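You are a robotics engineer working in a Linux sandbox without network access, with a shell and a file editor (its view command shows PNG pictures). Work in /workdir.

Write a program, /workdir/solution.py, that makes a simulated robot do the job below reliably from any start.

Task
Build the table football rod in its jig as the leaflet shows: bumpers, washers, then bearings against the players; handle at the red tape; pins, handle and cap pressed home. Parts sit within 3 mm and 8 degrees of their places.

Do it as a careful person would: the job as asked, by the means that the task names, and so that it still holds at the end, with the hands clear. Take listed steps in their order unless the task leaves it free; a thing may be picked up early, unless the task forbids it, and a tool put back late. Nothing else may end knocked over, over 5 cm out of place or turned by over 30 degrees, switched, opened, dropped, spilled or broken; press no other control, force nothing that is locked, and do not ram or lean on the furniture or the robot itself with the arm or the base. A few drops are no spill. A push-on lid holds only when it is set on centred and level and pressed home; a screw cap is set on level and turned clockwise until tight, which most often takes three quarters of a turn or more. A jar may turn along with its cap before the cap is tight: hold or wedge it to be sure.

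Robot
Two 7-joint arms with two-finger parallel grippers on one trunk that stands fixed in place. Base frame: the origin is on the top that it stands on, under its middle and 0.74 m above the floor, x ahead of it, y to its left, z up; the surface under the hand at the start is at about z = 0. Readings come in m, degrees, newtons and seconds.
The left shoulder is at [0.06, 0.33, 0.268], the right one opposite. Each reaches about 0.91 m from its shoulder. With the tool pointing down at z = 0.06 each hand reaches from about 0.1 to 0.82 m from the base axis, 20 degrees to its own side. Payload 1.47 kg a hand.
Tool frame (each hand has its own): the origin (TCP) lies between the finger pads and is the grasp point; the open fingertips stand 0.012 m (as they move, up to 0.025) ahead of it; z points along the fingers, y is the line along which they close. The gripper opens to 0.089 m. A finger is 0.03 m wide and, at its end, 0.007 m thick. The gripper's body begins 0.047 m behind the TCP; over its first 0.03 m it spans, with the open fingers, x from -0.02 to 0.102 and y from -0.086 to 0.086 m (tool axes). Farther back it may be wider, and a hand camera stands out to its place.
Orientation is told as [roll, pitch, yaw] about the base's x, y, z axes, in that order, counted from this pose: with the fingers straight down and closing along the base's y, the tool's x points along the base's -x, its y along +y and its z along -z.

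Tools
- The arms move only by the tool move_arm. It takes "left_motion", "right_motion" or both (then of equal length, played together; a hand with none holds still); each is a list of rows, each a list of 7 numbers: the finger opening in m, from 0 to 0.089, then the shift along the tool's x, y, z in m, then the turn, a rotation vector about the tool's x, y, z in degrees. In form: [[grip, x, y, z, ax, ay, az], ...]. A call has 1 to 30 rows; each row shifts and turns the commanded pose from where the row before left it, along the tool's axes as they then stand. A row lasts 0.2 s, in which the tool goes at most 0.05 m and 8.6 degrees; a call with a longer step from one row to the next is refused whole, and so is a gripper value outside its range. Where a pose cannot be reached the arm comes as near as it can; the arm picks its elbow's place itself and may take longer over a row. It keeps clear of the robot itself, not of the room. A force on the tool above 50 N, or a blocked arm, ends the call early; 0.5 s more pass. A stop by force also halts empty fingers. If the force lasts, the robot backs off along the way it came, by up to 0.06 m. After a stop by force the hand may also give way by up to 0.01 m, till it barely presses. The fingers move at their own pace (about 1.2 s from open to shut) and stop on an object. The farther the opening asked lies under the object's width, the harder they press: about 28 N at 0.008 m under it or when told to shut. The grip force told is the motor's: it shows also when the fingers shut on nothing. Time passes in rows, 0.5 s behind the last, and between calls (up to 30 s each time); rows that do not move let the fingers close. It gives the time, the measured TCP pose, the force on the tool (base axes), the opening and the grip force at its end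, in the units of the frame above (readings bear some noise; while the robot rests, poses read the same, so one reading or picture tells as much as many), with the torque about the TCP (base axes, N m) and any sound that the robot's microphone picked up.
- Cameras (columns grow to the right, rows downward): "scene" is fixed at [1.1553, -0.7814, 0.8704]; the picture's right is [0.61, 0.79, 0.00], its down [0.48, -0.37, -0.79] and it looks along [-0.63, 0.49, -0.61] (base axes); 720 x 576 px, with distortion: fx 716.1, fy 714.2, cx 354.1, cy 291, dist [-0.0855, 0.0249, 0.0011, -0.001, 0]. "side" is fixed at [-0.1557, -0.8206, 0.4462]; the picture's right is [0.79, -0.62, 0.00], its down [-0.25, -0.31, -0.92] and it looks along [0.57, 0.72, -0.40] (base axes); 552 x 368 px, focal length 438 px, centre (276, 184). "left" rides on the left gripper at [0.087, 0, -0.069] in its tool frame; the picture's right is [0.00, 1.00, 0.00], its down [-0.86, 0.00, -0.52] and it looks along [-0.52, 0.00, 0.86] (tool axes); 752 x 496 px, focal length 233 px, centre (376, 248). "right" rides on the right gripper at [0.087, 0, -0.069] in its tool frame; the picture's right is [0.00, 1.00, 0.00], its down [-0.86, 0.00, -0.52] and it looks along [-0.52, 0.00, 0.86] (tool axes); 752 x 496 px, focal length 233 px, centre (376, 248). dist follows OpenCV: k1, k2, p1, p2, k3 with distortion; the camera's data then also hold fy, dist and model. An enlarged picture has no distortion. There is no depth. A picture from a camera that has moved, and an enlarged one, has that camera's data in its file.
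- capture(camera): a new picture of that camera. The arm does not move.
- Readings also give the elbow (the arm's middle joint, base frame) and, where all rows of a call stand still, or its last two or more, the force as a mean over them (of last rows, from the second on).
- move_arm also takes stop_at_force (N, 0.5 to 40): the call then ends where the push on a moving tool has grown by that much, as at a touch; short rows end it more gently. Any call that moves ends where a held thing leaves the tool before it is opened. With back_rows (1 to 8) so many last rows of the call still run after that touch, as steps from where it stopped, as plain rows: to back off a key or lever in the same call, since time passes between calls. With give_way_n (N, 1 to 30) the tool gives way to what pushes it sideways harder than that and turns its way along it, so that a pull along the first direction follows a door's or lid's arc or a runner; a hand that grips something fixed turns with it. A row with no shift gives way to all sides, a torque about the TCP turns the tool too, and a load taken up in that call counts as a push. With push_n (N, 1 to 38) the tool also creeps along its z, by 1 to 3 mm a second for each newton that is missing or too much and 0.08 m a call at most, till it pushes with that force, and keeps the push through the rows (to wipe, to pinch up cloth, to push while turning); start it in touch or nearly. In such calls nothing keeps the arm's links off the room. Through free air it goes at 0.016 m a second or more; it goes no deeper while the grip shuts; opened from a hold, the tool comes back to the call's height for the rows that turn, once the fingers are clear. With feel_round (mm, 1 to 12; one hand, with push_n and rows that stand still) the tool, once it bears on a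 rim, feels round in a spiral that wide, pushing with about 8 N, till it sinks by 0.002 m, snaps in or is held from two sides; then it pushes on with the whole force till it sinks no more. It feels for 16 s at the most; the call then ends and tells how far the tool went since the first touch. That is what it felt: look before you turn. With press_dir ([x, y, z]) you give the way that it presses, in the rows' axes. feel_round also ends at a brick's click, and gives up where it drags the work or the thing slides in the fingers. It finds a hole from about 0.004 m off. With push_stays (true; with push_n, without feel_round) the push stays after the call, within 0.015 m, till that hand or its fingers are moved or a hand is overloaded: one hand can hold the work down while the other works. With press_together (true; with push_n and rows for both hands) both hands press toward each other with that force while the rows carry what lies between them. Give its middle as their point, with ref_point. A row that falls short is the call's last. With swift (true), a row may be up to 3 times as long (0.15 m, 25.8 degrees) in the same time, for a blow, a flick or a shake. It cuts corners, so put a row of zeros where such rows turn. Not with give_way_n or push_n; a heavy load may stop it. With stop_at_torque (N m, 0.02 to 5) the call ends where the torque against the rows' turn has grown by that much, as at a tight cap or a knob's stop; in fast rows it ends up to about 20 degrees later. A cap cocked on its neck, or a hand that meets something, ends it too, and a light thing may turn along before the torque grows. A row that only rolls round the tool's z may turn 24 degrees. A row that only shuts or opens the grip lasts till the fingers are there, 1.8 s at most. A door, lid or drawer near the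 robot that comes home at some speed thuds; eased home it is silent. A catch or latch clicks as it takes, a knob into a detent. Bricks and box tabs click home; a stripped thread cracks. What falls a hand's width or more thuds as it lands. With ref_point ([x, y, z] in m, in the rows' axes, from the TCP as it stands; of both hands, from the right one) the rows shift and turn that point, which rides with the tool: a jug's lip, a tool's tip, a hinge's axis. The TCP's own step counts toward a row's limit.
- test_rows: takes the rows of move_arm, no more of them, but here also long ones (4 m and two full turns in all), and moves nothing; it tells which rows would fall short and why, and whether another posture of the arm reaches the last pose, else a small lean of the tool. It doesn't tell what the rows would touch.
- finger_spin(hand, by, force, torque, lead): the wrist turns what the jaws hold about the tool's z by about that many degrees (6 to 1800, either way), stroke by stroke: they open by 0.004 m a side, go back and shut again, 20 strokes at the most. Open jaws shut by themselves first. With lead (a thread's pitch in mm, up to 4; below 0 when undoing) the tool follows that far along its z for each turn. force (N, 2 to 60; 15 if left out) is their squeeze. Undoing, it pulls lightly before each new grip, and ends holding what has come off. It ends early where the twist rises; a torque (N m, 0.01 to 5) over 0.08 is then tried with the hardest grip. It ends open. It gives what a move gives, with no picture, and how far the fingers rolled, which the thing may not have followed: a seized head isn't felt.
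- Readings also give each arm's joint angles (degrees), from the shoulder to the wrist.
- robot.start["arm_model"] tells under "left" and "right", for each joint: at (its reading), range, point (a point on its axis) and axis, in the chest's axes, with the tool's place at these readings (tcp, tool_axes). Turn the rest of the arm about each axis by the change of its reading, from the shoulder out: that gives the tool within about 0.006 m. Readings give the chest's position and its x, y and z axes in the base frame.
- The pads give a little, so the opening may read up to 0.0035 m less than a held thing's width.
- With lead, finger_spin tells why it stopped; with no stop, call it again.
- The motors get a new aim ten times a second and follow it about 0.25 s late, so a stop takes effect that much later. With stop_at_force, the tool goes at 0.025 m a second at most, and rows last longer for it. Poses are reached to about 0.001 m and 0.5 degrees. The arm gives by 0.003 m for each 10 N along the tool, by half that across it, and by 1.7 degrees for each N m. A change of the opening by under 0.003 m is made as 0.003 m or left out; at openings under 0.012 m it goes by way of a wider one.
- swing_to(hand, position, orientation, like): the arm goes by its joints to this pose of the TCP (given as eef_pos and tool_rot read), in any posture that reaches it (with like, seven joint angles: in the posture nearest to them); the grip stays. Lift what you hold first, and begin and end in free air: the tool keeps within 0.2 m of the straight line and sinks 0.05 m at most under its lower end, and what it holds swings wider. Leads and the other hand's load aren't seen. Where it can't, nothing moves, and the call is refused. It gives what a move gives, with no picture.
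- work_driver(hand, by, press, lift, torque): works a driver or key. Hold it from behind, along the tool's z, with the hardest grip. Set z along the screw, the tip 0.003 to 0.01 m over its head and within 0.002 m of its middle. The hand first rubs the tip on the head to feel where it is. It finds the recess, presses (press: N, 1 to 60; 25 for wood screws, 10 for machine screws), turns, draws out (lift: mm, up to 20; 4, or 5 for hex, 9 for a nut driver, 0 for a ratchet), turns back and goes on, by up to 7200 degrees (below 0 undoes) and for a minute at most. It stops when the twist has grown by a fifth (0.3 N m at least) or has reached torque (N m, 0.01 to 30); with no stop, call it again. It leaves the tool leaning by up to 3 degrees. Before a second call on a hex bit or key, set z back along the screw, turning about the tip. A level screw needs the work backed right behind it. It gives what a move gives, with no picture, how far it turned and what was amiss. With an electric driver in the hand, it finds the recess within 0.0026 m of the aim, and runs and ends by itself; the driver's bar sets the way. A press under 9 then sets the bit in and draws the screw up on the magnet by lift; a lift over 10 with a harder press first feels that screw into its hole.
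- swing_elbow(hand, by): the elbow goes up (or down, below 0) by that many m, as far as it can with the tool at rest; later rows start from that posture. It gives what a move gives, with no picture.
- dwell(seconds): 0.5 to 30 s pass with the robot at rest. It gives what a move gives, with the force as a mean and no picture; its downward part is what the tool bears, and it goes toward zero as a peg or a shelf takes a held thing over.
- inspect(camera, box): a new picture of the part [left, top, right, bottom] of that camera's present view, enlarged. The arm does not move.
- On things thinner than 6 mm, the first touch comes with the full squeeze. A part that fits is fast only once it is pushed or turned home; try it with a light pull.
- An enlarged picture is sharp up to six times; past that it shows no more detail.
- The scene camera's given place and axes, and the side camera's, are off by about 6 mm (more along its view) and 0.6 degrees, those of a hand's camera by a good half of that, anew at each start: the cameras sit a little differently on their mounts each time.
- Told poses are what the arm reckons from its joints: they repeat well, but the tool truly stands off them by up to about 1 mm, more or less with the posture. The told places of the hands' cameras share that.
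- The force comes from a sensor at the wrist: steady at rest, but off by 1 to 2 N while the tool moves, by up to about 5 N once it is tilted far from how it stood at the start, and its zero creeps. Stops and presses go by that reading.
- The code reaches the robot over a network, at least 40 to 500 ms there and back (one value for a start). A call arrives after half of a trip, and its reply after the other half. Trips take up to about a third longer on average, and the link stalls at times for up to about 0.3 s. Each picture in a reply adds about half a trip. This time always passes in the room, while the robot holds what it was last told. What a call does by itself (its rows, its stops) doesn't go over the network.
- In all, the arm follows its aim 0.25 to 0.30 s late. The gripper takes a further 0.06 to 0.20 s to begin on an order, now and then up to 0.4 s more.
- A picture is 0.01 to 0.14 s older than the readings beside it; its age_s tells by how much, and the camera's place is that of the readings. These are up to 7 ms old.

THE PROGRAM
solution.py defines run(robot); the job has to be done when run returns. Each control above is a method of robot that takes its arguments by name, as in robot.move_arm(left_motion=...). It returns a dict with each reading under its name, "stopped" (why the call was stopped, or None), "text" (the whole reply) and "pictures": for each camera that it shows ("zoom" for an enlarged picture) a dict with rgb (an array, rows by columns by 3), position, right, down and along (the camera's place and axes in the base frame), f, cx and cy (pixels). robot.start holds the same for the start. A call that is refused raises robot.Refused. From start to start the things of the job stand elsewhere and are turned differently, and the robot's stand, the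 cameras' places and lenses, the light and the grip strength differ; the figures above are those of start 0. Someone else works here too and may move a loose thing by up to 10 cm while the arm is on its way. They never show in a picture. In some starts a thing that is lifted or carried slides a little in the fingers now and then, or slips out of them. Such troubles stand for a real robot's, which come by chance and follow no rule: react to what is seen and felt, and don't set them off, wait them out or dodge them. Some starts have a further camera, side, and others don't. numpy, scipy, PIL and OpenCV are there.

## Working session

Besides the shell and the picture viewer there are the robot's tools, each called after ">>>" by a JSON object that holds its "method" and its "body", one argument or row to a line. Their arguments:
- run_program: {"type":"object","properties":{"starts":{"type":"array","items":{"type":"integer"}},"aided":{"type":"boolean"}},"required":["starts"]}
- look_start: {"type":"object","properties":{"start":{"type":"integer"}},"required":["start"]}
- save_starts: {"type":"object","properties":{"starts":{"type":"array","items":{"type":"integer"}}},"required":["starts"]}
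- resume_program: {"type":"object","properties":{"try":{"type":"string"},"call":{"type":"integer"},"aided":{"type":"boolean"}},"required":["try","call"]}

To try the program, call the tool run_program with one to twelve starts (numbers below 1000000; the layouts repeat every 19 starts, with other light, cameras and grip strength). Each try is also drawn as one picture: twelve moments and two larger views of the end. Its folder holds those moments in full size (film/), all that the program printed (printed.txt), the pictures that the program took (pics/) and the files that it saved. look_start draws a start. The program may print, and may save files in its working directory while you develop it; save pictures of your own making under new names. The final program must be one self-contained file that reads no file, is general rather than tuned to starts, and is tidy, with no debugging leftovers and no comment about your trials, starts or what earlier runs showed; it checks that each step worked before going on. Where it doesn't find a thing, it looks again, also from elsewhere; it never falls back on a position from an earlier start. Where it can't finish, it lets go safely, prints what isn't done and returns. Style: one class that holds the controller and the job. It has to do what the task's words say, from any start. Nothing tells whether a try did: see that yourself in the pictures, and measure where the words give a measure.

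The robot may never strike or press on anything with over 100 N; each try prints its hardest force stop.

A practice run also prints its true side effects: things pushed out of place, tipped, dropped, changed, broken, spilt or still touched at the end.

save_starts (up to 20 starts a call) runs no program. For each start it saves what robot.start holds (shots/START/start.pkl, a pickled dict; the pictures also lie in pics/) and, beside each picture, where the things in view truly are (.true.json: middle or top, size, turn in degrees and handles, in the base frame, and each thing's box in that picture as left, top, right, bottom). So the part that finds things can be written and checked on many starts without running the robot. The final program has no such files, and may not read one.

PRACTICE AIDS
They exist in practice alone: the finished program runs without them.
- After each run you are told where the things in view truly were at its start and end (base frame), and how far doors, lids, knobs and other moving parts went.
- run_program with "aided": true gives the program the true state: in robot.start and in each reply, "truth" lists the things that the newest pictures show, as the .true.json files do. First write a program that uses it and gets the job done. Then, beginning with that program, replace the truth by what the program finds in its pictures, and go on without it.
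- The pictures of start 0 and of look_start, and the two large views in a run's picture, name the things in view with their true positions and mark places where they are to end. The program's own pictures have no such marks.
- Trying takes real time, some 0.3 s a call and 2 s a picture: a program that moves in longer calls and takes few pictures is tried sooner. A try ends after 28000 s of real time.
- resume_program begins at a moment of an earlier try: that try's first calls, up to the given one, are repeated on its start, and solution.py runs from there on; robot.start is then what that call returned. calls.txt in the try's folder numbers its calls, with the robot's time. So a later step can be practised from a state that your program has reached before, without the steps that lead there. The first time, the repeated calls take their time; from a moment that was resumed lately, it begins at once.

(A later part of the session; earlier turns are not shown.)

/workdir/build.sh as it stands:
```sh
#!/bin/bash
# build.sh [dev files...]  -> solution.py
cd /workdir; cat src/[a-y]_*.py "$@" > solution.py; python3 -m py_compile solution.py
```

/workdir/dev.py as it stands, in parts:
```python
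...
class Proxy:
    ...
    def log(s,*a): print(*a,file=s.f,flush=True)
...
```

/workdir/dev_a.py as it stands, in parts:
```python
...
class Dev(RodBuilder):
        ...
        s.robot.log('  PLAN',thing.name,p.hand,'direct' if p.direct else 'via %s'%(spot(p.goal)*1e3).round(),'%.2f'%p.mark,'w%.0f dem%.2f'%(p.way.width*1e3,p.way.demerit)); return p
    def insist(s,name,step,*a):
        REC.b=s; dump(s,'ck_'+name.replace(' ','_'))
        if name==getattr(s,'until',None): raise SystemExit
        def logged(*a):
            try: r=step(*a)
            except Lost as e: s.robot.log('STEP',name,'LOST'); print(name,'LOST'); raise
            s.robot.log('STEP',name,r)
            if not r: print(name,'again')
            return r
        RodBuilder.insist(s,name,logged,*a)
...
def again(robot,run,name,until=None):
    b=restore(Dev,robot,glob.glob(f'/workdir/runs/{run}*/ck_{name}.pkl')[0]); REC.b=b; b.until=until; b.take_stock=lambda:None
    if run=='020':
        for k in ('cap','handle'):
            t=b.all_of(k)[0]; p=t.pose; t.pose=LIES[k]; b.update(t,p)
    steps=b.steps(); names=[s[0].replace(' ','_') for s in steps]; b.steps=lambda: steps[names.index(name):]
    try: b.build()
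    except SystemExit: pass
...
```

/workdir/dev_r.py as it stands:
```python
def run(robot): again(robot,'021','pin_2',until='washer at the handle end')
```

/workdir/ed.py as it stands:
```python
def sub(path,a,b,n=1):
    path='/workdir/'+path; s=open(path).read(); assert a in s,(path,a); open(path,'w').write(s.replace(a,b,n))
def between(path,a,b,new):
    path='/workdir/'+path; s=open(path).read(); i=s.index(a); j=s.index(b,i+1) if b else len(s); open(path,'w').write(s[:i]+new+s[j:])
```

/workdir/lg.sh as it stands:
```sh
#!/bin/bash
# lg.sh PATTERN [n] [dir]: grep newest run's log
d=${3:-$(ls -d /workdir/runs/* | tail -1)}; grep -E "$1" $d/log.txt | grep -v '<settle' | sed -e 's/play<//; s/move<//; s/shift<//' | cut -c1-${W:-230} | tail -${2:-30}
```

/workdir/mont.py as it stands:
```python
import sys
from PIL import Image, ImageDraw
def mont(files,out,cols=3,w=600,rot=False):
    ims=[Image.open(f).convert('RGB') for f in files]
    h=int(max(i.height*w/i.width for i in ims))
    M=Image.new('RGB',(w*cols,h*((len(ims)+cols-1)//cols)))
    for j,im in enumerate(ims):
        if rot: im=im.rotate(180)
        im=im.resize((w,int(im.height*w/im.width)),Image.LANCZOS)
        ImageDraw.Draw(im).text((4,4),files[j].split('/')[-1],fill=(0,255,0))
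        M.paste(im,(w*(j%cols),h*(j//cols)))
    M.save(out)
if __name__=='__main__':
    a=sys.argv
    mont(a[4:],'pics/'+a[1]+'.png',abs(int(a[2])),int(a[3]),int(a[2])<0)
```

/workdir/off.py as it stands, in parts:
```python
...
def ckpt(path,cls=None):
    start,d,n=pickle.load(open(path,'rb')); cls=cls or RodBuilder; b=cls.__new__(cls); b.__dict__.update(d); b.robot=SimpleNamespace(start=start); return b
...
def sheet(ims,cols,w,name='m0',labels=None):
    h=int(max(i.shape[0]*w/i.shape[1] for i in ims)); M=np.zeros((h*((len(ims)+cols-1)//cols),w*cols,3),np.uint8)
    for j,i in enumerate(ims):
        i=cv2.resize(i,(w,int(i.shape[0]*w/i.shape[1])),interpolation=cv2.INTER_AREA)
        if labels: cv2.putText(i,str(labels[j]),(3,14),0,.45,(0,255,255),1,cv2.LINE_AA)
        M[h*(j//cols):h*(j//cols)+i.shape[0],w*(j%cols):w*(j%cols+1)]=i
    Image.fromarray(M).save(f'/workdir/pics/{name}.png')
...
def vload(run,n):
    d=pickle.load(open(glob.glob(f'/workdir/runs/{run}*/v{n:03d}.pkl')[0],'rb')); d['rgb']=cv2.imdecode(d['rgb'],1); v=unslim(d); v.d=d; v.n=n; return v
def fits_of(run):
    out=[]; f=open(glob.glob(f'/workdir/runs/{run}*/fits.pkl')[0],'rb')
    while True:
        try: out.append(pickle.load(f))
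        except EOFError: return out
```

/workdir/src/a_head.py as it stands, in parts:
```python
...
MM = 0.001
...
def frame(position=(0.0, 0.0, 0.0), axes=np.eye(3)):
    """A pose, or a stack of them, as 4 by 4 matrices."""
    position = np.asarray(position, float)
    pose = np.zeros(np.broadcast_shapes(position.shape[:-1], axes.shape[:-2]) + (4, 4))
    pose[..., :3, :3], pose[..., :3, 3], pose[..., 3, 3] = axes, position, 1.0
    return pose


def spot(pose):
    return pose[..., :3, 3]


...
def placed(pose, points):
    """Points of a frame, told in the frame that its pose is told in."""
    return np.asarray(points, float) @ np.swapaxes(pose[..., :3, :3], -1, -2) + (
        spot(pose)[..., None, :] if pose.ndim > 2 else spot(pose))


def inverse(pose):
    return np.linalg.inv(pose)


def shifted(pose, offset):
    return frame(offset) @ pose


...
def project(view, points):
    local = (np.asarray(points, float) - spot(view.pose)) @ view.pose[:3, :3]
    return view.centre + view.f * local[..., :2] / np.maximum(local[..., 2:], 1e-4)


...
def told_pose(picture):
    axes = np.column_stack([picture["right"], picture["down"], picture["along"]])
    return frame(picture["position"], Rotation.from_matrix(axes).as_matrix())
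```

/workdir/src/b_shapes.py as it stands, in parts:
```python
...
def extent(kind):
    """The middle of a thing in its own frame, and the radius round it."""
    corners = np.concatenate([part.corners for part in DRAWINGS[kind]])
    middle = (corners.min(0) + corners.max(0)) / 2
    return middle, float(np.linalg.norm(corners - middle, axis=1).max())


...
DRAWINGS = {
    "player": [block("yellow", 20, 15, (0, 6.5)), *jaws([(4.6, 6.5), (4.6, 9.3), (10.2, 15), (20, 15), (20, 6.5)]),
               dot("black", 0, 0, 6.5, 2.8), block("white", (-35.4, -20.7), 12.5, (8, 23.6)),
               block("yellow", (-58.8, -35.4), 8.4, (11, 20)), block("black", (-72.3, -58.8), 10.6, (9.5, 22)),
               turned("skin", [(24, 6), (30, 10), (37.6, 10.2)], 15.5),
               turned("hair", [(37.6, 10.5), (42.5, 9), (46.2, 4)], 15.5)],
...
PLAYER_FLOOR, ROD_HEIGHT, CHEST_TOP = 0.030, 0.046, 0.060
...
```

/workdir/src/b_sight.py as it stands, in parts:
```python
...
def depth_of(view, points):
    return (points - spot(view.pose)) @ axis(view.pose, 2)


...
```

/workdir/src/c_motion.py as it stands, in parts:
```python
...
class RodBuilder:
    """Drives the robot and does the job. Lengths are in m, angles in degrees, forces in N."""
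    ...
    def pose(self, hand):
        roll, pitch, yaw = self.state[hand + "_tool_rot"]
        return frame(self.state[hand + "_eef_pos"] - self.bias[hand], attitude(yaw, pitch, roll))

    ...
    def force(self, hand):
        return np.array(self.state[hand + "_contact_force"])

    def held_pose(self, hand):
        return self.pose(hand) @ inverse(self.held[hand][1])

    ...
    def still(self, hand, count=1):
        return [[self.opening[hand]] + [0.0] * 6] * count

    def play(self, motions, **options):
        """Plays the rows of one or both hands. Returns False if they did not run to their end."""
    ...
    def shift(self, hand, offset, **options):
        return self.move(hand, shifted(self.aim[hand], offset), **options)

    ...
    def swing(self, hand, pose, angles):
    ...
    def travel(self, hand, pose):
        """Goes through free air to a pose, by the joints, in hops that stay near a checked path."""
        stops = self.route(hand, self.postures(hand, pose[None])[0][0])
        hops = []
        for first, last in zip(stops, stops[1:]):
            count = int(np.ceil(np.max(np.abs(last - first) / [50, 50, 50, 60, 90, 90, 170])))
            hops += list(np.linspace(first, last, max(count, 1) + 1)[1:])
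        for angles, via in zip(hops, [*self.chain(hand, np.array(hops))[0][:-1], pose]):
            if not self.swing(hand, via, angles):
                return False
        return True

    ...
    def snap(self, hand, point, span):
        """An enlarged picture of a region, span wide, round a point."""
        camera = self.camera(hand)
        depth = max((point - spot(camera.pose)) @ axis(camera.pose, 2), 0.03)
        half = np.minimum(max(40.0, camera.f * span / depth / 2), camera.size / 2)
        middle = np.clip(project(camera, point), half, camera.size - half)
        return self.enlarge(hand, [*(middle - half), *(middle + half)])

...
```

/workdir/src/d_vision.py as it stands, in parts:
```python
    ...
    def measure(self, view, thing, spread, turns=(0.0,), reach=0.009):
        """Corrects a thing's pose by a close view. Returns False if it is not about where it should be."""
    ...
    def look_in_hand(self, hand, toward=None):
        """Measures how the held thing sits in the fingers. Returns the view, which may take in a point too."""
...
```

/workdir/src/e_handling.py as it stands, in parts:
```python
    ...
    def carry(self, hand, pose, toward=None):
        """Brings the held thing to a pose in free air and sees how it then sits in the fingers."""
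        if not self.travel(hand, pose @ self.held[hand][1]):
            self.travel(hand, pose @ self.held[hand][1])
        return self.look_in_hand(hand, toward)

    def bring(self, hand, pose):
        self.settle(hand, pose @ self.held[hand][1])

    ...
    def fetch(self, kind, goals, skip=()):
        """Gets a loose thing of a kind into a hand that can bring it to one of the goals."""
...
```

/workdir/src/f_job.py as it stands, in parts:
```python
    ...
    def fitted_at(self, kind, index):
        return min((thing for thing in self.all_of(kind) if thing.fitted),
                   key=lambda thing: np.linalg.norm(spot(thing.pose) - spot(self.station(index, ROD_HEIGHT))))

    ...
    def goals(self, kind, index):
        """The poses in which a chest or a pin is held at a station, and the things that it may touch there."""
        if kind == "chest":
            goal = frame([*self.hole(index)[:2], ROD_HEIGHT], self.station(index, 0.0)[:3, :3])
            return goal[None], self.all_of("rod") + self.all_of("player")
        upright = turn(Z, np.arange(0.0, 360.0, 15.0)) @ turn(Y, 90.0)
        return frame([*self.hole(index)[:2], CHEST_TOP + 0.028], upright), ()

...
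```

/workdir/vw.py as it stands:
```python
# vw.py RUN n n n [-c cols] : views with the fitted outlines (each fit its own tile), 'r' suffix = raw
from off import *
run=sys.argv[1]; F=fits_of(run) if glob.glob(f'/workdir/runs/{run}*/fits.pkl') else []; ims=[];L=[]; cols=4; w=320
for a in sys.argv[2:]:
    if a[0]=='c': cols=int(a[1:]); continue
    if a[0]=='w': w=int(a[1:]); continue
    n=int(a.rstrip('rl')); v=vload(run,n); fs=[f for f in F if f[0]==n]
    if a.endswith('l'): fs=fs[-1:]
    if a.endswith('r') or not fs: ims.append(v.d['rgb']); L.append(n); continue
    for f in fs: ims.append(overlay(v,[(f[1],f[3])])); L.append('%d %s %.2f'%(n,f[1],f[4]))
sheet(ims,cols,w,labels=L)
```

View /workdir/pics/m0.png

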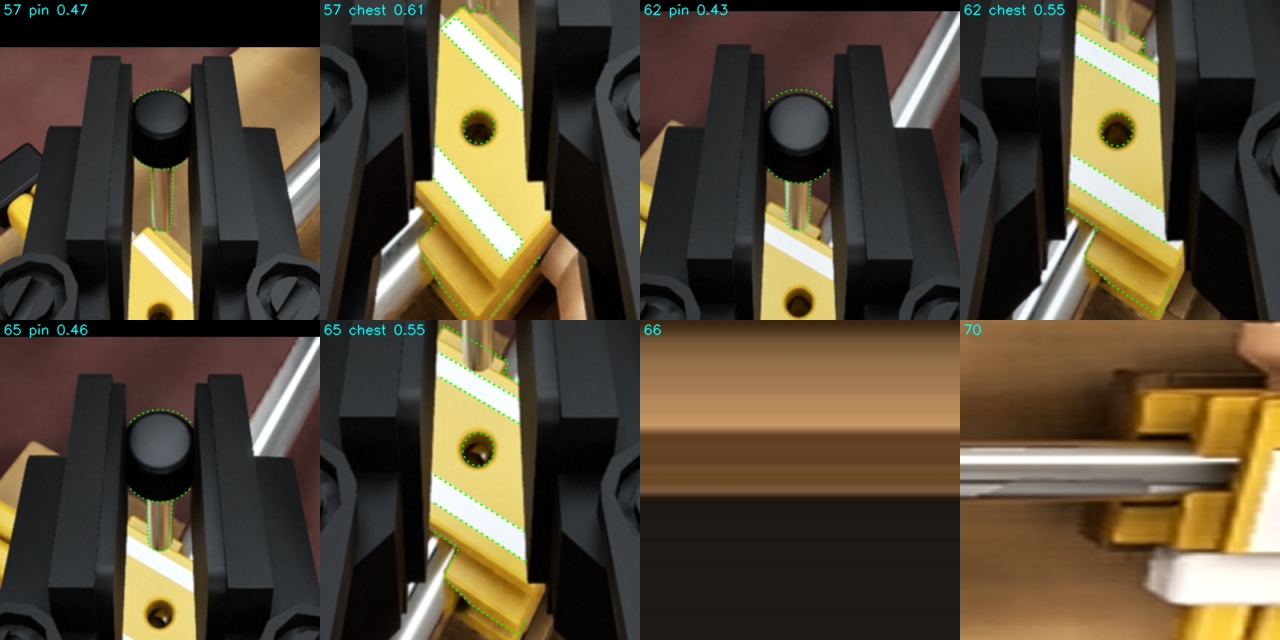

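```bash
cd /workdir && python3 - <<'E'
from ed import *
sub('dev_a.py','''    def insist(s,''','''    def peek(s,point,span=0.09,hand=None,cams=('scene','side')):
        for c in cams:
            P=s.robot.start['pictures'].get(c)
            if P is None: continue
            v=SimpleNamespace(f=P['f'],centre=np.array([P['cx'],P['cy']]),pose=told_pose(P)); m=project(v,point); h=max(P['rgb'].shape[1]/12,v.f*span/2/depth_of(v,point)); hh=np.array([h,h*.8])
            m=np.clip(m,hh,np.array(P['rgb'].shape[1::-1])-hh)
            im=s.robot.inspect(camera=c,box=[int(x) for x in (*(m-hh),*(m+hh))])['pictures']['zoom']['rgb']; cv2.imwrite('k%04d_%s.png'%(s.robot.n,c),im[...,::-1])
        if hand: im=s.snap(hand,point,0.06).rgb; cv2.imwrite('k%04d_%s.png'%(s.robot.n,hand),im[...,::-1])
    def feel_down(s,hand,goal,force=3.0):
        kind=s.held[hand][0].kind; r=RodBuilder.feel_down(s,hand,goal,force); s.robot.log('   above %.1f'%(r*1e3))
        if kind in PEEK and spot(goal)[2]>0.04: s.peek(spot(goal)-Z*.018,hand=hand)
        return r
    def insist(s,''')
sub('dev_a.py','REC=','PEEK=()\nREC=')
E
echo "PEEK=('pin',)
RodBuilder.press_pin=lambda s,p: sys.exit()
def run(robot): again(robot,'022','pin_3')" > dev_r.py; ./build.sh dev.py dev_a.py dev_r.py; grep CHECKP runs/022*/log.txt; grep -E '^(50[3-9]|510) ' runs/022*/log.txt | cut -c1-150
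```

```text
CHECKPOINT ck_pin_2 426
CHECKPOINT ck_pin_3 465
503 760s play<move<shift<settle<pick  R p[155.1, 9.4, 45.1] r[0.0, -8.0, -150.3] F[0.3, 0.7, 0.0] w32.4/0   stops so far: 1, the hardest at 50 N
504 761s play<move<shift<settle<pick  R p[155.1, 9.3, 45.1] r[0.0, -8.0, -150.4] F[0.4, 0.8, 0.1] w32.4/0   stops so far: 1, the hardest at 50 N
505 762s play<move<shift<settle<pick  R p[155.9, 9.9, 44.8] r[0.0, -8.0, -150.4] F[0.4, 0.9, 0.6] w32.4/0   stops so far: 1, the hardest at 50 N
506 764s play<move<shift<pick<fetch {'stop_at_force': 5.0} R p[155.3, 9.8, 27.0] r[0.0, -8.0, -150.3] F[0.7, 0.6, 0.3] w32.4/0   stops so far: 1, the 
507 765s play<move<settle<pick<fetch  R p[155.4, 9.9, 27.1] r[0.0, -8.0, -150.4] F[0.6, 0.6, 0.3] w32.4/0   stops so far: 1, the hardest at 50 N
508 767s play<set_grip<pick<fetch<fit_pin  R p[156.4, 10.6, 27.1] r[0.0, -8.0, -150.4] F[0.6, 0.4, 0.2] w12.0/25   stops so far: 1, the hardest at 50 
509 768s play<move<shift<pick<fetch  R p[156.1, 10.0, 38.7] r[0.1, -8.0, -150.4] F[0.4, 1.0, 0.3] w12.0/24   stops so far: 1, the hardest at 50 N
510 769s play<move<shift<pick<fetch  R p[156.1, 10.9, 77.3] r[0.0, -8.0, -150.3] F[0.0, 0.7, 0.4] w12.0/24   stops so far: 1, the hardest at 50 N
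```

>>> {"method": "resume_program", "body": {
  "try": "022_start0",
  "call": 465
}}

```text
start 0: the program ran to its end; ended at 778 s after 49 calls; force stops 1, the hardest at 50 N; side effects: none; picture: runs/023_start0/film.png
truly, at the start (base frame, m): football player middle [0.297, 0.191, 0.013], turned -80.0 degrees; player chest middle [0.409, -0.06, 0.007], turned 160.0 degrees; football player middle [0.39, 0.269, 0.013], turned -92.0 degrees; player chest middle [0.125, 0.084, 0.007], turned 155.0 degrees; football player middle [0.366, 0.362, 0.013], turned -84.0 degrees; player chest middle [0.454, -0.184, 0.007], turned 79.0 degrees; player rod middle [0.188, -0.07, 0.022], turned 90.0 degrees; rod bumper middle [0.405, -0.27, 0.019], turned 90.0 degrees; rod bumper middle [0.473, -0.27, 0.019], turned 90.0 degrees; rod washer middle [0.405, -0.318, 0.021], turned 90.0 degrees; rod washer middle [0.473, -0.318, 0.021], turned 90.0 degrees; rod bearing middle [0.405, -0.366, 0.025], turned -126.0 degrees; rod bearing middle [0.473, -0.366, 0.025], turned -126.0 degrees; end cap middle [0.473, -0.439, 0.017], turned -90.0 degrees; push pin middle [0.572, -0.318, 0.004], turned 173.0 degrees; push pin middle [0.611, -0.364, 0.004], turned 61.0 degrees
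truly, at the end (base frame, m): football player middle [0.297, -0.069, 0.043], turned -90.0 degrees; player chest middle [0.311, -0.07, 0.053], turned -90.0 degrees; football player middle [0.297, -0.239, 0.043], turned -90.0 degrees; player chest middle [0.311, 0.1, 0.053], turned 90.0 degrees; football player middle [0.297, 0.101, 0.043], turned -90.0 degrees; player chest middle [0.31, -0.239, 0.053], turned -91.0 degrees; player rod middle [0.311, -0.069, 0.046], turned 0.0 degrees; rod bumper middle [0.405, -0.27, 0.019], turned 90.0 degrees; rod bumper middle [0.473, -0.27, 0.019], turned 90.0 degrees; rod washer middle [0.405, -0.318, 0.021], turned 90.0 degrees; rod washer middle [0.473, -0.318, 0.021], turned 90.0 degrees; rod bearing middle [0.405, -0.366, 0.025], turned -126.0 degrees; rod bearing middle [0.473, -0.366, 0.025], turned -126.0 degrees; end cap middle [0.473, -0.439, 0.017], turned -90.0 degrees; push pin middle [0.311, 0.101, 0.069], turned -87.0 degrees; push pin middle [0.311, -0.239, 0.05], turned -76.0 degrees
```

```bash
cd /workdir && W=170 ./lg.sh 'fit |above|feel_down|set_grip<pick' 16; ls runs/023_start0/k*; python3 mont.py m0 3 400 runs/023_start0/k*.png
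```

```text
   fit pin v[60] m0.73 [151.1, 9.3, 53.0] h-152.9 d [-0.7, -0.2, 1.5] [0.1, 2.1, -0.1]
488 742s feel_down<feel_down {'stop_at_force': 2.0} R p[152.8, 6.3, 37.2] r[0.1, 22.2, 119.9] F[0.2, 0.9, 0.4] w8.4/28   stops so far: 1, the hardest at 50 N
   above -1.7
492 748s set_grip<pick<fetch<fit_pin  R p[152.5, 6.5, 87.2] r[0.1, 22.2, 119.9] F[0.0, 0.7, 0.4] w31.7/0   stops so far: 1, the hardest at 50 N
   fit pin v[61] m0.82 [153.3, 7.4, 6.5] h-144.8 d [-0.9, 0.2, 0.0] [0.0, 0.0, 5.2]
   fit pin v[61] m0.82 [153.3, 7.4, 6.5] h-144.6 d [-1.0, 0.7, -0.0] [0.0, -0.0, -2.6]
500 760s set_grip<pick<fetch<fit_pin  R p[155.5, 9.1, 26.8] r[0.1, -8.1, -144.6] F[0.4, 0.8, 0.6] w11.5/20   stops so far: 1, the hardest at 50 N
   fit pin v[62] m0.42 [310.3, 100.7, 132.5] h-158.7 d [0.0, -0.0, 0.2] [0.0, 0.1, 0.1]
   fit pin v[62] m0.60 [311.7, 98.4, 136.5] h120.7 d [-0.1, 0.0, -2.5] [-0.0, -5.2, -0.0]
   fit chest v[62] m0.56 [311.4, 100.3, 46.0] h0.0 d [1.2, -0.4, -0.0] [-0.0, 0.0, -0.1]
   fit chest v[62] m0.56 [311.7, 100.3, 46.1] h-0.0 d [0.1, 1.1, 0.0] [-0.1, -0.0, -0.1]
507 773s feel_down<feel_down {'stop_at_force': 3.0} R p[321.4, 82.8, 87.7] r[0.4, 74.1, -59.8] F[0.1, 0.4, -0.1] w11.5/20  STOP stopped in row 14 (right hand): the force 
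   above 1.3
508 inspect scene peek<feel_down<fit_pin<logged<insist
509 inspect side peek<feel_down<fit_pin<logged<insist
510 inspect right enlarge<enlarge<snap<peek<feel_down
runs/023_start0/k0508_scene.png
runs/023_start0/k0509_side.png
runs/023_start0/k0510_right.png
```

View /workdir/pics/m0.png

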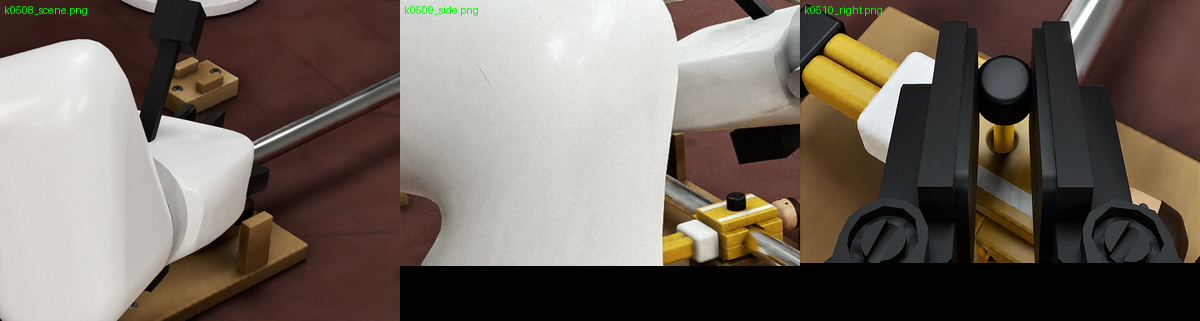

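```bash
cd /workdir && python3 - <<'E'
from off import *
ims=[];L=[]
def toolview(v,span=0.05):
    # same crop in tool frame
    c=placed(v.d['tool'],[-0.008,0,0.026]); m=project(v,c); r=v.f*span/2/depth_of(v,c)
    return cv2.warpAffine(v.d['rgb'],np.array([[200/r,0,200-m[0]*200/r],[0,200/r,200-m[1]*200/r]]),(400,400),flags=cv2.INTER_CUBIC)
for run,n in (('022',62),('022',63),('022',65),('023',62)):
    v=vload(run,n); im=toolview(v); im=(255*(im/255.)**.7).astype(np.uint8)
    for y in range(0,400,40): cv2.line(im,(0,y),(30,y),(0,255,0),1); cv2.line(im,(370,y),(400,y),(0,255,0),1)
    ims.append(im); L.append(f'{run} {n}')
sheet(ims,4,320,labels=L)
E
grep -E '^(51[3-9]|52[0-5]) ' runs/022*/log.txt | cut -c1-150
```

```text
513 inspect right enlarge<enlarge<snap<look_in_hand<carry
514 777s play<move<settle<bring<fit_pin  R p[321.5, 83.5, 104.7] r[-0.3, 74.1, -60.4] F[0.3, 0.2, 0.2] w12.0/24   stops so far: 1, the hardest at 50 N
515 779s play<move<shift<feel_down<fit_pin {'stop_at_force': 3.0} R p[321.2, 83.8, 97.5] r[-0.4, 74.1, -60.6] F[0.4, 0.4, 0.2] w12.0/25  STOP stopped 
516 780s play<move<shift<fit_pin<logged  R p[321.1, 83.8, 105.3] r[-0.3, 74.1, -60.5] F[0.4, 0.4, 0.5] w12.0/24   stops so far: 1, the hardest at 50 N
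517 781s play<move<settle<bring<fit_pin  R p[320.1, 84.5, 105.0] r[-0.4, 74.1, -60.5] F[0.5, 0.4, 0.6] w12.0/24   stops so far: 1, the hardest at 50 N
518 782s play<move<shift<settle<bring  R p[320.2, 84.5, 105.0] r[-0.4, 74.1, -60.5] F[0.5, 0.3, 0.5] w12.0/24   stops so far: 1, the hardest at 50 N
519 784s play<move<shift<feel_down<fit_pin {'stop_at_force': 3.0} R p[320.6, 84.6, 98.4] r[-0.4, 74.1, -60.6] F[0.8, 0.1, 0.3] w12.0/24  STOP stopped 
520 784s play<move<shift<fit_pin<logged  R p[321.2, 84.1, 104.8] r[-0.3, 74.1, -60.5] F[0.3, 0.4, 0.3] w12.0/24   stops so far: 1, the hardest at 50 N
521 786s play<move<settle<bring<fit_pin  R p[322.4, 82.0, 104.8] r[-0.3, 74.1, -60.5] F[0.3, 0.6, 0.3] w12.0/25   stops so far: 1, the hardest at 50 N
522 786s play<move<shift<settle<bring  R p[322.3, 82.0, 104.7] r[-0.4, 74.1, -60.5] F[0.2, 0.6, 0.3] w12.0/24   stops so far: 1, the hardest at 50 N
523 787s play<move<shift<settle<bring  R p[321.3, 82.9, 104.5] r[-0.4, 74.1, -60.5] F[0.3, 0.4, 0.4] w12.0/25   stops so far: 1, the hardest at 50 N
524 788s play<move<shift<settle<bring  R p[322.1, 82.2, 104.6] r[-0.3, 74.1, -60.5] F[0.2, 0.5, 0.1] w12.0/24   stops so far: 1, the hardest at 50 N
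525 790s play<move<shift<feel_down<fit_pin {'stop_at_force': 3.0} R p[321.7, 82.3, 97.7] r[-0.4, 74.1, -60.6] F[0.7, 0.2, 0.0] w12.0/24  STOP stopped 
```

View /workdir/pics/m0.png

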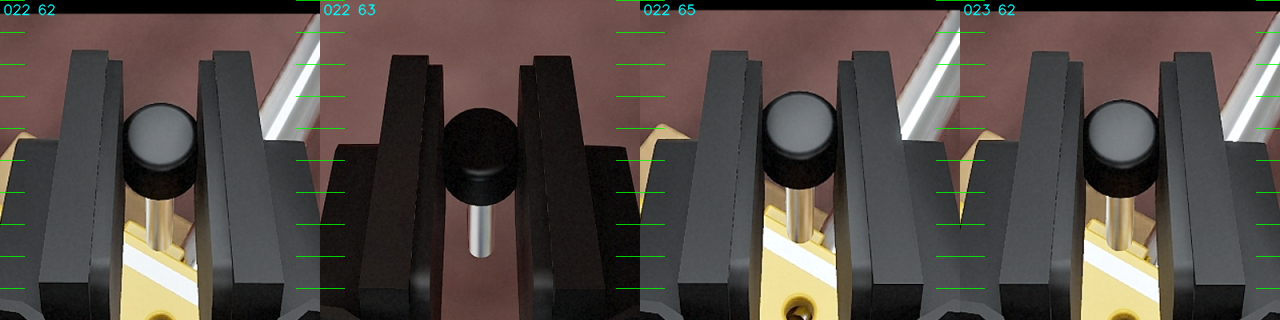

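```bash
cd /workdir && cat > dev_r.py <<'E'
def fp(self,index):
    L=self.robot.log
    chest = self.fitted_at("chest", index)
    hand, pin, goal = self.fetch("pin", *self.goals("pin", index))
    touching = frame([*spot(chest.pose)[:2], CHEST_TOP + DRAWINGS["pin"][1].high[0]], goal[:3, :3])
    view = self.carry(hand, shifted(touching, Z * 0.04), spot(chest.pose) + Z * 0.014)
    for k,(dx,dy) in enumerate(((0,0),(1,0),(0,1),(-1.5,0),(0,-2),(2,2),(-3,0),(0,3))):
        self.measure(view, chest, (1.5, 1.5, 0.3, 0.5, 0.5, 1.0), reach=0.004)
        touching = frame([*placed(chest.pose, Z * 0.014)[:2], spot(touching)[2]], goal[:3, :3])
        self.bring(hand, shifted(touching, [dx*MM,dy*MM,0.005]))
        dep=lambda: (spot(touching)-spot(self.held_pose(hand)))*[-1e3,-1e3,1e3]
        self.feel_down(hand, shifted(touching, -Z * 0.012), 3.0); L('EXP',dx,dy,'chest y %.1f'%(spot(chest.pose)[1]*1e3),'down',dep().round(1))
        for _ in range(2):
            if dep()[2]>8.5: break
            self.play({hand: self.still(hand, 2)}, push_n=6.0, feel_round=3.0, press_dir=(-self.aim[hand][2,:3]).tolist()); L('EXP   felt',dep().round(1),self.force(hand))
        self.shift(hand, Z*0.016,step=0.002); L('EXP   out',self.force(hand))
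        self.bring(hand, shifted(touching, Z*0.04))
        view=self.look_in_hand(hand, spot(chest.pose) + Z * 0.014)
    sys.exit()
RodBuilder.fit_pin=fp
def run(robot): again(robot,'022','pin_3')
E
./build.sh dev.py dev_a.py dev_r.py
```

```text
(no output)
```

>>> {"method": "resume_program", "body": {
  "try": "022_start0",
  "call": 465
}}

```text
start 0: the program ran to its end; ended at 915 s after 154 calls; force stops 0; side effects: foospin is still touched; picture: runs/024_start0/film.png
truly, at the start (base frame, m): football player middle [0.297, 0.191, 0.013], turned -80.0 degrees; player chest middle [0.409, -0.06, 0.007], turned 160.0 degrees; football player middle [0.39, 0.269, 0.013], turned -92.0 degrees; player chest middle [0.125, 0.084, 0.007], turned 155.0 degrees; football player middle [0.366, 0.362, 0.013], turned -84.0 degrees; player chest middle [0.454, -0.184, 0.007], turned 79.0 degrees; player rod middle [0.188, -0.07, 0.022], turned 90.0 degrees; rod bumper middle [0.405, -0.27, 0.019], turned 90.0 degrees; rod bumper middle [0.473, -0.27, 0.019], turned 90.0 degrees; rod washer middle [0.405, -0.318, 0.021], turned 90.0 degrees; rod washer middle [0.473, -0.318, 0.021], turned 90.0 degrees; rod bearing middle [0.405, -0.366, 0.025], turned -126.0 degrees; rod bearing middle [0.473, -0.366, 0.025], turned -126.0 degrees; end cap middle [0.473, -0.439, 0.017], turned -90.0 degrees; push pin middle [0.572, -0.318, 0.004], turned 173.0 degrees; push pin middle [0.611, -0.364, 0.004], turned 61.0 degrees
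truly, at the end (base frame, m): football player middle [0.297, -0.069, 0.043], turned -90.0 degrees; player chest middle [0.31, -0.07, 0.053], turned -90.0 degrees; football player middle [0.297, -0.239, 0.043], turned -90.0 degrees; player chest middle [0.311, 0.089, 0.053], turned 90.0 degrees; football player middle [0.297, 0.1, 0.043], turned -90.0 degrees; player chest middle [0.31, -0.239, 0.053], turned -91.0 degrees; player rod middle [0.311, -0.069, 0.045], turned 0.0 degrees; rod bumper middle [0.405, -0.27, 0.019], turned 90.0 degrees; rod bumper middle [0.473, -0.27, 0.019], turned 90.0 degrees; rod washer middle [0.405, -0.318, 0.021], turned 90.0 degrees; rod washer middle [0.473, -0.318, 0.021], turned 90.0 degrees; rod bearing middle [0.405, -0.366, 0.025], turned -126.0 degrees; rod bearing middle [0.473, -0.366, 0.025], turned -126.0 degrees; end cap middle [0.473, -0.439, 0.017], turned -90.0 degrees; push pin middle [0.317, 0.091, 0.127], turned -18.0 degrees; push pin middle [0.31, -0.239, 0.05], turned -76.0 degrees
pin 3 LOST
```

```bash
cd /workdir; W=330 ./lg.sh 'EXP|feel_round' 50 | sed -e "s/{'push_n.*}//; s/stops so far.*//"
```

```text
EXP 0 0 chest y 100.7 down [-0.1 -0.3  9.3]
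EXP   out [ 0.   0.1 -0.1]
EXP 1 0 chest y 100.5 down [ 0.9 -0.1  8.8]
EXP   out [0.4 0.3 0. ]
EXP 0 1 chest y 100.5 down [-0.5  0.7 11.1]
EXP   out [ 0.5  0.4 -0.2]
EXP -1.5 0 chest y 100.9 down [-1.1 -0.  11.5]
EXP   out [ 0.2 -0.1 -0.1]
EXP 0 -2 chest y 100.9 down [-0.3 -1.9  1.3]
574 862s fp<logged<insist<insist  R p[320.9, 81.4, 89.8] r[1.7, 74.5, -58.0] F[0.3, 0.2, 1.5] w11.5/24  STOP stopped in row 2 (right hand): it sank and bears again, or is held from two sides; the commanded pose is no
EXP   felt [-1.5 -1.1  8.6] [0.3 0.2 1.5]
EXP   out [0.5 0.4 0.1]
EXP 2 2 chest y 100.9 down [2.  2.7 9.4]
EXP   out [ 0.3  0.2 -0.1]
EXP -3 0 chest y 100.9 down [-3.   0.1 13.2]
EXP   out [0.  0.8 0.2]
EXP 0 3 chest y 100.9 down [ 0.2  2.9 13.2]
EXP   out [0.  0.7 0.4]
```

```bash
cd /workdir && awk '/EXP 0 -2/{f=1} f' runs/024*/log.txt | grep -v '<settle' | sed -e "s/{'push_n.*}//; s/stops so far.*//; s/play<//; s/move<//; s/shift<//" | cut -c1-150 | head -42; python3 vw.py 024 66r 67r 68r 69r 70r c5 w256
```

```text
EXP 0 -2 chest y 100.9 down [-0.3 -1.9  1.3]
574 862s fp<logged<insist<insist  R p[320.9, 81.4, 89.8] r[1.7, 74.5, -58.0] F[0.3, 0.2, 1.5] w11.5/24  STOP stopped in row 2 (right hand): it sank an
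EXP   felt [-1.5 -1.1  8.6] [0.3 0.2 1.5]
575 864s fp<logged  R p[321.2, 81.4, 105.8] r[1.9, 74.5, -57.9] F[0.5, 0.4, 0.1] w11.5/24   
EXP   out [0.5 0.4 0.1]
583 inspect right enlarge<enlarge<snap<look_in_hand<fp
   pic 74
   fit pin v[74] m0.38 [311.8, 100.3, 132.8] h135.2 d [-0.2, -0.0, 0.3] [0.0, 0.1, 0.1]
   fit pin v[74] m0.72 [312.4, 99.4, 135.0] h120.4 d [0.8, -0.0, -1.0] [-0.0, -5.6, -0.0]
   fit chest v[74] m0.07 [312.1, 101.7, 46.1] h-0.3 d [0.2, 0.8, 0.0] [-0.0, 0.0, 0.1]
   fit chest v[74] m0.11 [312.0, 97.4, 46.1] h-0.4 d [-0.3, -0.9, -0.0] [0.0, -0.0, -0.0]
591 880s feel_down<feel_down {'stop_at_force': 3.0} R p[324.4, 85.0, 89.5] r[2.3, 73.7, -57.8] F[0.1, 0.7, 1.0] w11.5/24  STOP stopped in row 12 (righ
   above 2.6
EXP 2 2 chest y 100.9 down [2.  2.7 9.4]
592 883s fp<logged  R p[324.4, 84.6, 105.7] r[2.4, 73.7, -57.7] F[0.3, 0.2, -0.1] w11.5/24   
EXP   out [ 0.3  0.2 -0.1]
600 inspect right enlarge<enlarge<snap<look_in_hand<fp
   pic 75
   fit pin v[75] m0.37 [311.9, 101.8, 132.4] h-104.2 d [-0.3, -0.0, 0.2] [0.0, 0.1, 0.1]
   fit pin v[75] m0.64 [312.1, 101.4, 133.5] h119.8 d [1.1, 0.1, -0.6] [-0.0, -6.3, -0.1]
   fit chest v[75] m0.07 [312.1, 100.8, 46.1] h-0.3 d [0.2, -0.1, -0.0] [0.0, -0.0, 0.0]
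   fit chest v[75] m0.06 [313.3, 102.8, 46.1] h-0.4 d [-0.6, -0.0, 0.0] [0.0, -0.0, -0.1]
604 896s feel_down<feel_down {'stop_at_force': 3.0} R p[318.0, 84.8, 91.0] r[1.2, 56.2, -58.7] F[0.2, 0.3, 0.5] w11.5/24   
   above -1.2
EXP -3 0 chest y 100.9 down [-3.   0.1 13.2]
605 898s fp<logged  R p[318.0, 84.7, 106.4] r[1.2, 56.2, -58.7] F[0.0, 0.8, 0.2] w11.5/24   
EXP   out [0.  0.8 0.2]
611 inspect right enlarge<enlarge<snap<look_in_hand<fp
   pic 76
   fit pin v[76] m0.59 [311.8, 100.8, 132.6] h-37.0 d [0.3, 0.1, -0.1] [-0.0, -0.3, -0.0]
   fit pin v[76] m0.61 [311.8, 100.8, 132.6] h40.0 d [1.2, 0.1, -0.8] [-0.0, -7.0, -0.0]
   fit chest v[76] m0.15 [312.2, 101.4, 46.1] h-0.2 d [0.3, 0.5, 0.0] [-0.0, 0.0, 0.2]
   fit chest v[76] m0.12 [312.5, 101.8, 46.1] h-0.5 d [0.1, -1.1, 0.0] [-0.0, 0.0, -0.2]
614 909s feel_down<feel_down {'stop_at_force': 3.0} R p[321.0, 87.5, 90.7] r[1.1, 56.3, -59.2] F[0.3, 0.7, 0.2] w11.5/24   
   above -1.2
EXP 0 3 chest y 100.9 down [ 0.2  2.9 13.2]
615 911s fp<logged  R p[320.8, 88.2, 107.4] r[1.2, 56.3, -59.1] F[0.0, 0.7, 0.4] w11.5/24   
EXP   out [0.  0.7 0.4]
619 inspect right enlarge<enlarge<snap<look_in_hand<fp
   pic 77
   fit pin v[77] m0.55 [312.1, 100.5, 132.7] h-65.3 d [-0.1, 0.0, -0.4] [-0.0, -0.3, -0.0]
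   fit pin v[77] m0.56 [311.9, 100.8, 131.3] h-51.1 d [1.2, 0.0, -0.9] [-0.0, -7.3, -0.0]
```

View /workdir/pics/m0.png

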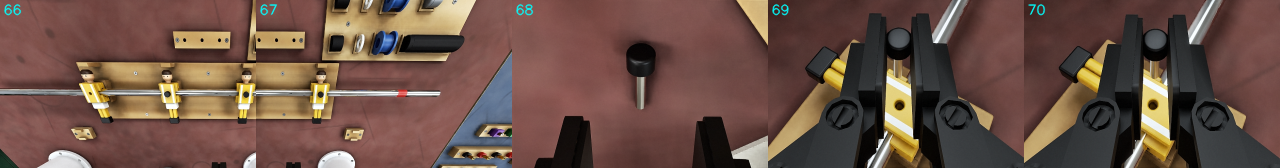

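```bash
cd /workdir && awk '/LOST/{exit} 1' runs/024*/log.txt | tail -14 | sed -e "s/stops so far.*//; s/play<//; s/move<//; s/shift<//" | cut -c1-210; grep -A0 DETECT runs/024*/log.txt;  python3 vw.py 024 73r 74r 75r 76r 77r c5 w256
```

```text
471 inspect right enlarge<enlarge<snap<look_at<pick
   pic 59
   fit pin v[59] m0.49 [584.8, -320.6, 6.5] h169.1 d [-0.5, 1.1, 0.0] [-0.0, 0.0, -3.4]
   fit pin v[59] m0.51 [584.9, -320.7, 6.5] h172.4 d [0.9, -0.2, 0.0] [-0.0, 0.0, -0.1]
472 720s settle<pick<fetch  R p[583.7, -329.7, 64.0] r[0.0, 0.0, 82.7] F[0.2, 0.8, 0.2] w28.1/0   
473 721s pick<fetch {'stop_at_force': 6.0} R p[583.5, -329.7, 51.6] r[0.1, 0.0, 82.7] F[-0.2, 0.6, 0.1] w28.1/0   
474 722s settle<pick<fetch  R p[583.5, -329.7, 51.9] r[0.0, 0.0, 82.7] F[-0.1, 0.6, 0.1] w28.1/0   
475 724s pick<fetch {'stop_at_force': 5.0} R p[583.6, -329.8, 33.5] r[0.0, 0.0, 82.7] F[0.6, 0.7, 0.4] w28.1/0   
476 726s settle<pick<fetch  R p[583.6, -329.8, 33.6] r[0.0, 0.0, 82.7] F[0.6, 0.8, 0.3] w28.1/0   
477 727s set_grip<pick<fetch<fp  R p[583.6, -329.9, 33.6] r[0.0, 0.0, 82.4] F[0.3, 0.7, 0.5] w8.4/28   
478 728s pick<fetch  R p[583.5, -329.9, 45.4] r[0.0, 0.0, 82.4] F[0.7, 0.3, 0.4] w8.4/28   
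479 729s pick<fetch  R p[583.6, -330.0, 83.7] r[0.0, 0.0, 82.5] F[0.4, 0.6, 0.4] w8.4/28   
480 731s swing<travel<carry<put_down<fetch  R p[582.9, -330.3, 183.4] r[0.0, 0.0, 82.5] F[0.2, 0.9, 0.1] w7.9/27 q[2, 12, -2, 109, 1, 59, 97]  
481 732s swing<travel<carry<put_down<fetch  R p[583.2, -328.4, 183.4] r[0.1, -0.1, 82.6] F[0.1, 1.9, 0.7] w0.0/24 q[2, 12, -2, 109, 1, 59, 97] STOP stopped (right hand): the held thing left the tool; the comman
  DETECT pin [([548, -347, 6], 52)]
```

View /workdir/pics/m0.png

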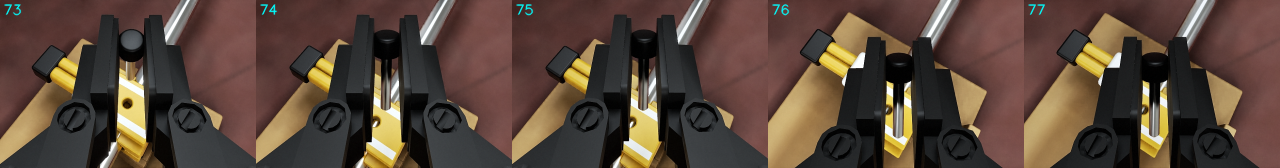

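```bash
cd /workdir; python3 - <<'E'
from off import *
b=ckpt('/workdir/runs/022_start0/ck_pin_3.pkl')
for run,ns in (('022',(56,57,58,59,60,61,62,63,64,65)),('020',(52,53,54))):
  for n in ns:
    v=vload(run,n); h=v.hand
    t=v.pose@inverse(b.mount[h]@b.mount_error[h])
    d=inverse(v.d['tool'])@t
    print(run,n,h,(spot(d)*1e3).round(2),Rotation.from_matrix(d[:3,:3]).as_rotvec(degrees=True).round(2))
print(b.bias, {h:(spot(e)*1e3).round(2) for h,e in b.mount_error.items()})
E
```

```text
022 56 right [-0.78 -0.34 -0.07] [ 0.02 -0.12 -0.09]
022 57 right [-0.03 -0.63  0.67] [0.12 0.   0.09]
022 58 right [ 0.12 -0.09 -0.15] [ 0.06  0.02 -0.03]
022 59 right [-0.76 -0.42 -0.33] [ 0.08 -0.16 -0.01]
022 60 right [-0.63 -0.61 -0.25] [ 0.03 -0.17 -0.04]
022 61 right [ 0.13 -1.58 -0.28] [ 0.18 -0.13 -0.02]
022 62 right [-0.37 -0.75  0.68] [ 0.09 -0.03  0.08]
022 63 right [-0.54 -0.68 -0.27] [ 0.01 -0.18  0.01]
022 64 right [-0.73 -0.51  0.04] [-0.03 -0.23 -0.03]
022 65 right [-0.15 -0.83  0.38] [ 0.16 -0.05  0.04]
020 52 right [ 0.07  0.17 -0.59] [ 0.   -0.08  0.06]
020 53 right [-0.07 -0.44  0.5 ] [ 0.38 -0.02 -0.08]
020 54 right [ 0.32 -0.68  0.37] [ 0.08 -0.04  0.05]
{'left': array([0.    , 0.0002, 0.0001]), 'right': array([-0.    , -0.0002,  0.0001])} {'left': array([-4.07,  1.5 ,  4.48]), 'right': array([-0.56, -1.95, -1.62])}
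```

```bash
cd /workdir && python3 - <<'E'
from ed import *
sub('src/c_motion.py','''            if not self.swing(hand, via, angles):
                return False
        return True''','''            if not self.swing(hand, via, angles):
                return False
        return self.play({hand: self.still(hand)})''')
E
python3 - <<'E'
from off import *
def big(v,kind,pose,r=0.022):
    c=placed(pose,extent(kind)[0]); m=project(v,c); R=v.f*r/depth_of(v,c); k=300/R
    A=np.array([[k,0,300-m[0]*k],[0,k,300-m[1]*k]]); im=cv2.warpAffine(v.d['rgb'],A,(600,600),flags=cv2.INTER_CUBIC); im=(255*(im/255.)**.6).astype(np.uint8)
    for part in DRAWINGS[kind]:
        p=project(v,placed(pose,part.corners))@A[:,:2].T+A[:,2]; h=cv2.convexHull((p*16).astype(np.int32)); cv2.polylines(im,[h],True,(0,255,0),1,cv2.LINE_AA,4)
    return im[:,130:470]
ims=[]
for run,n in (('020',52),('022',61),('022',59),('022',60)):
    f=[f for f in fits_of(run) if f[0]==n and f[1]=='pin'][0 if n==60 else -1]; ims.append(big(vload(run,n),'pin',f[3]) if n not in(59,60) else np.rot90(big(vload(run,n),'pin',f[3],0.036),0))
sheet(ims,4,320)
E
```

```text
(no output)
```

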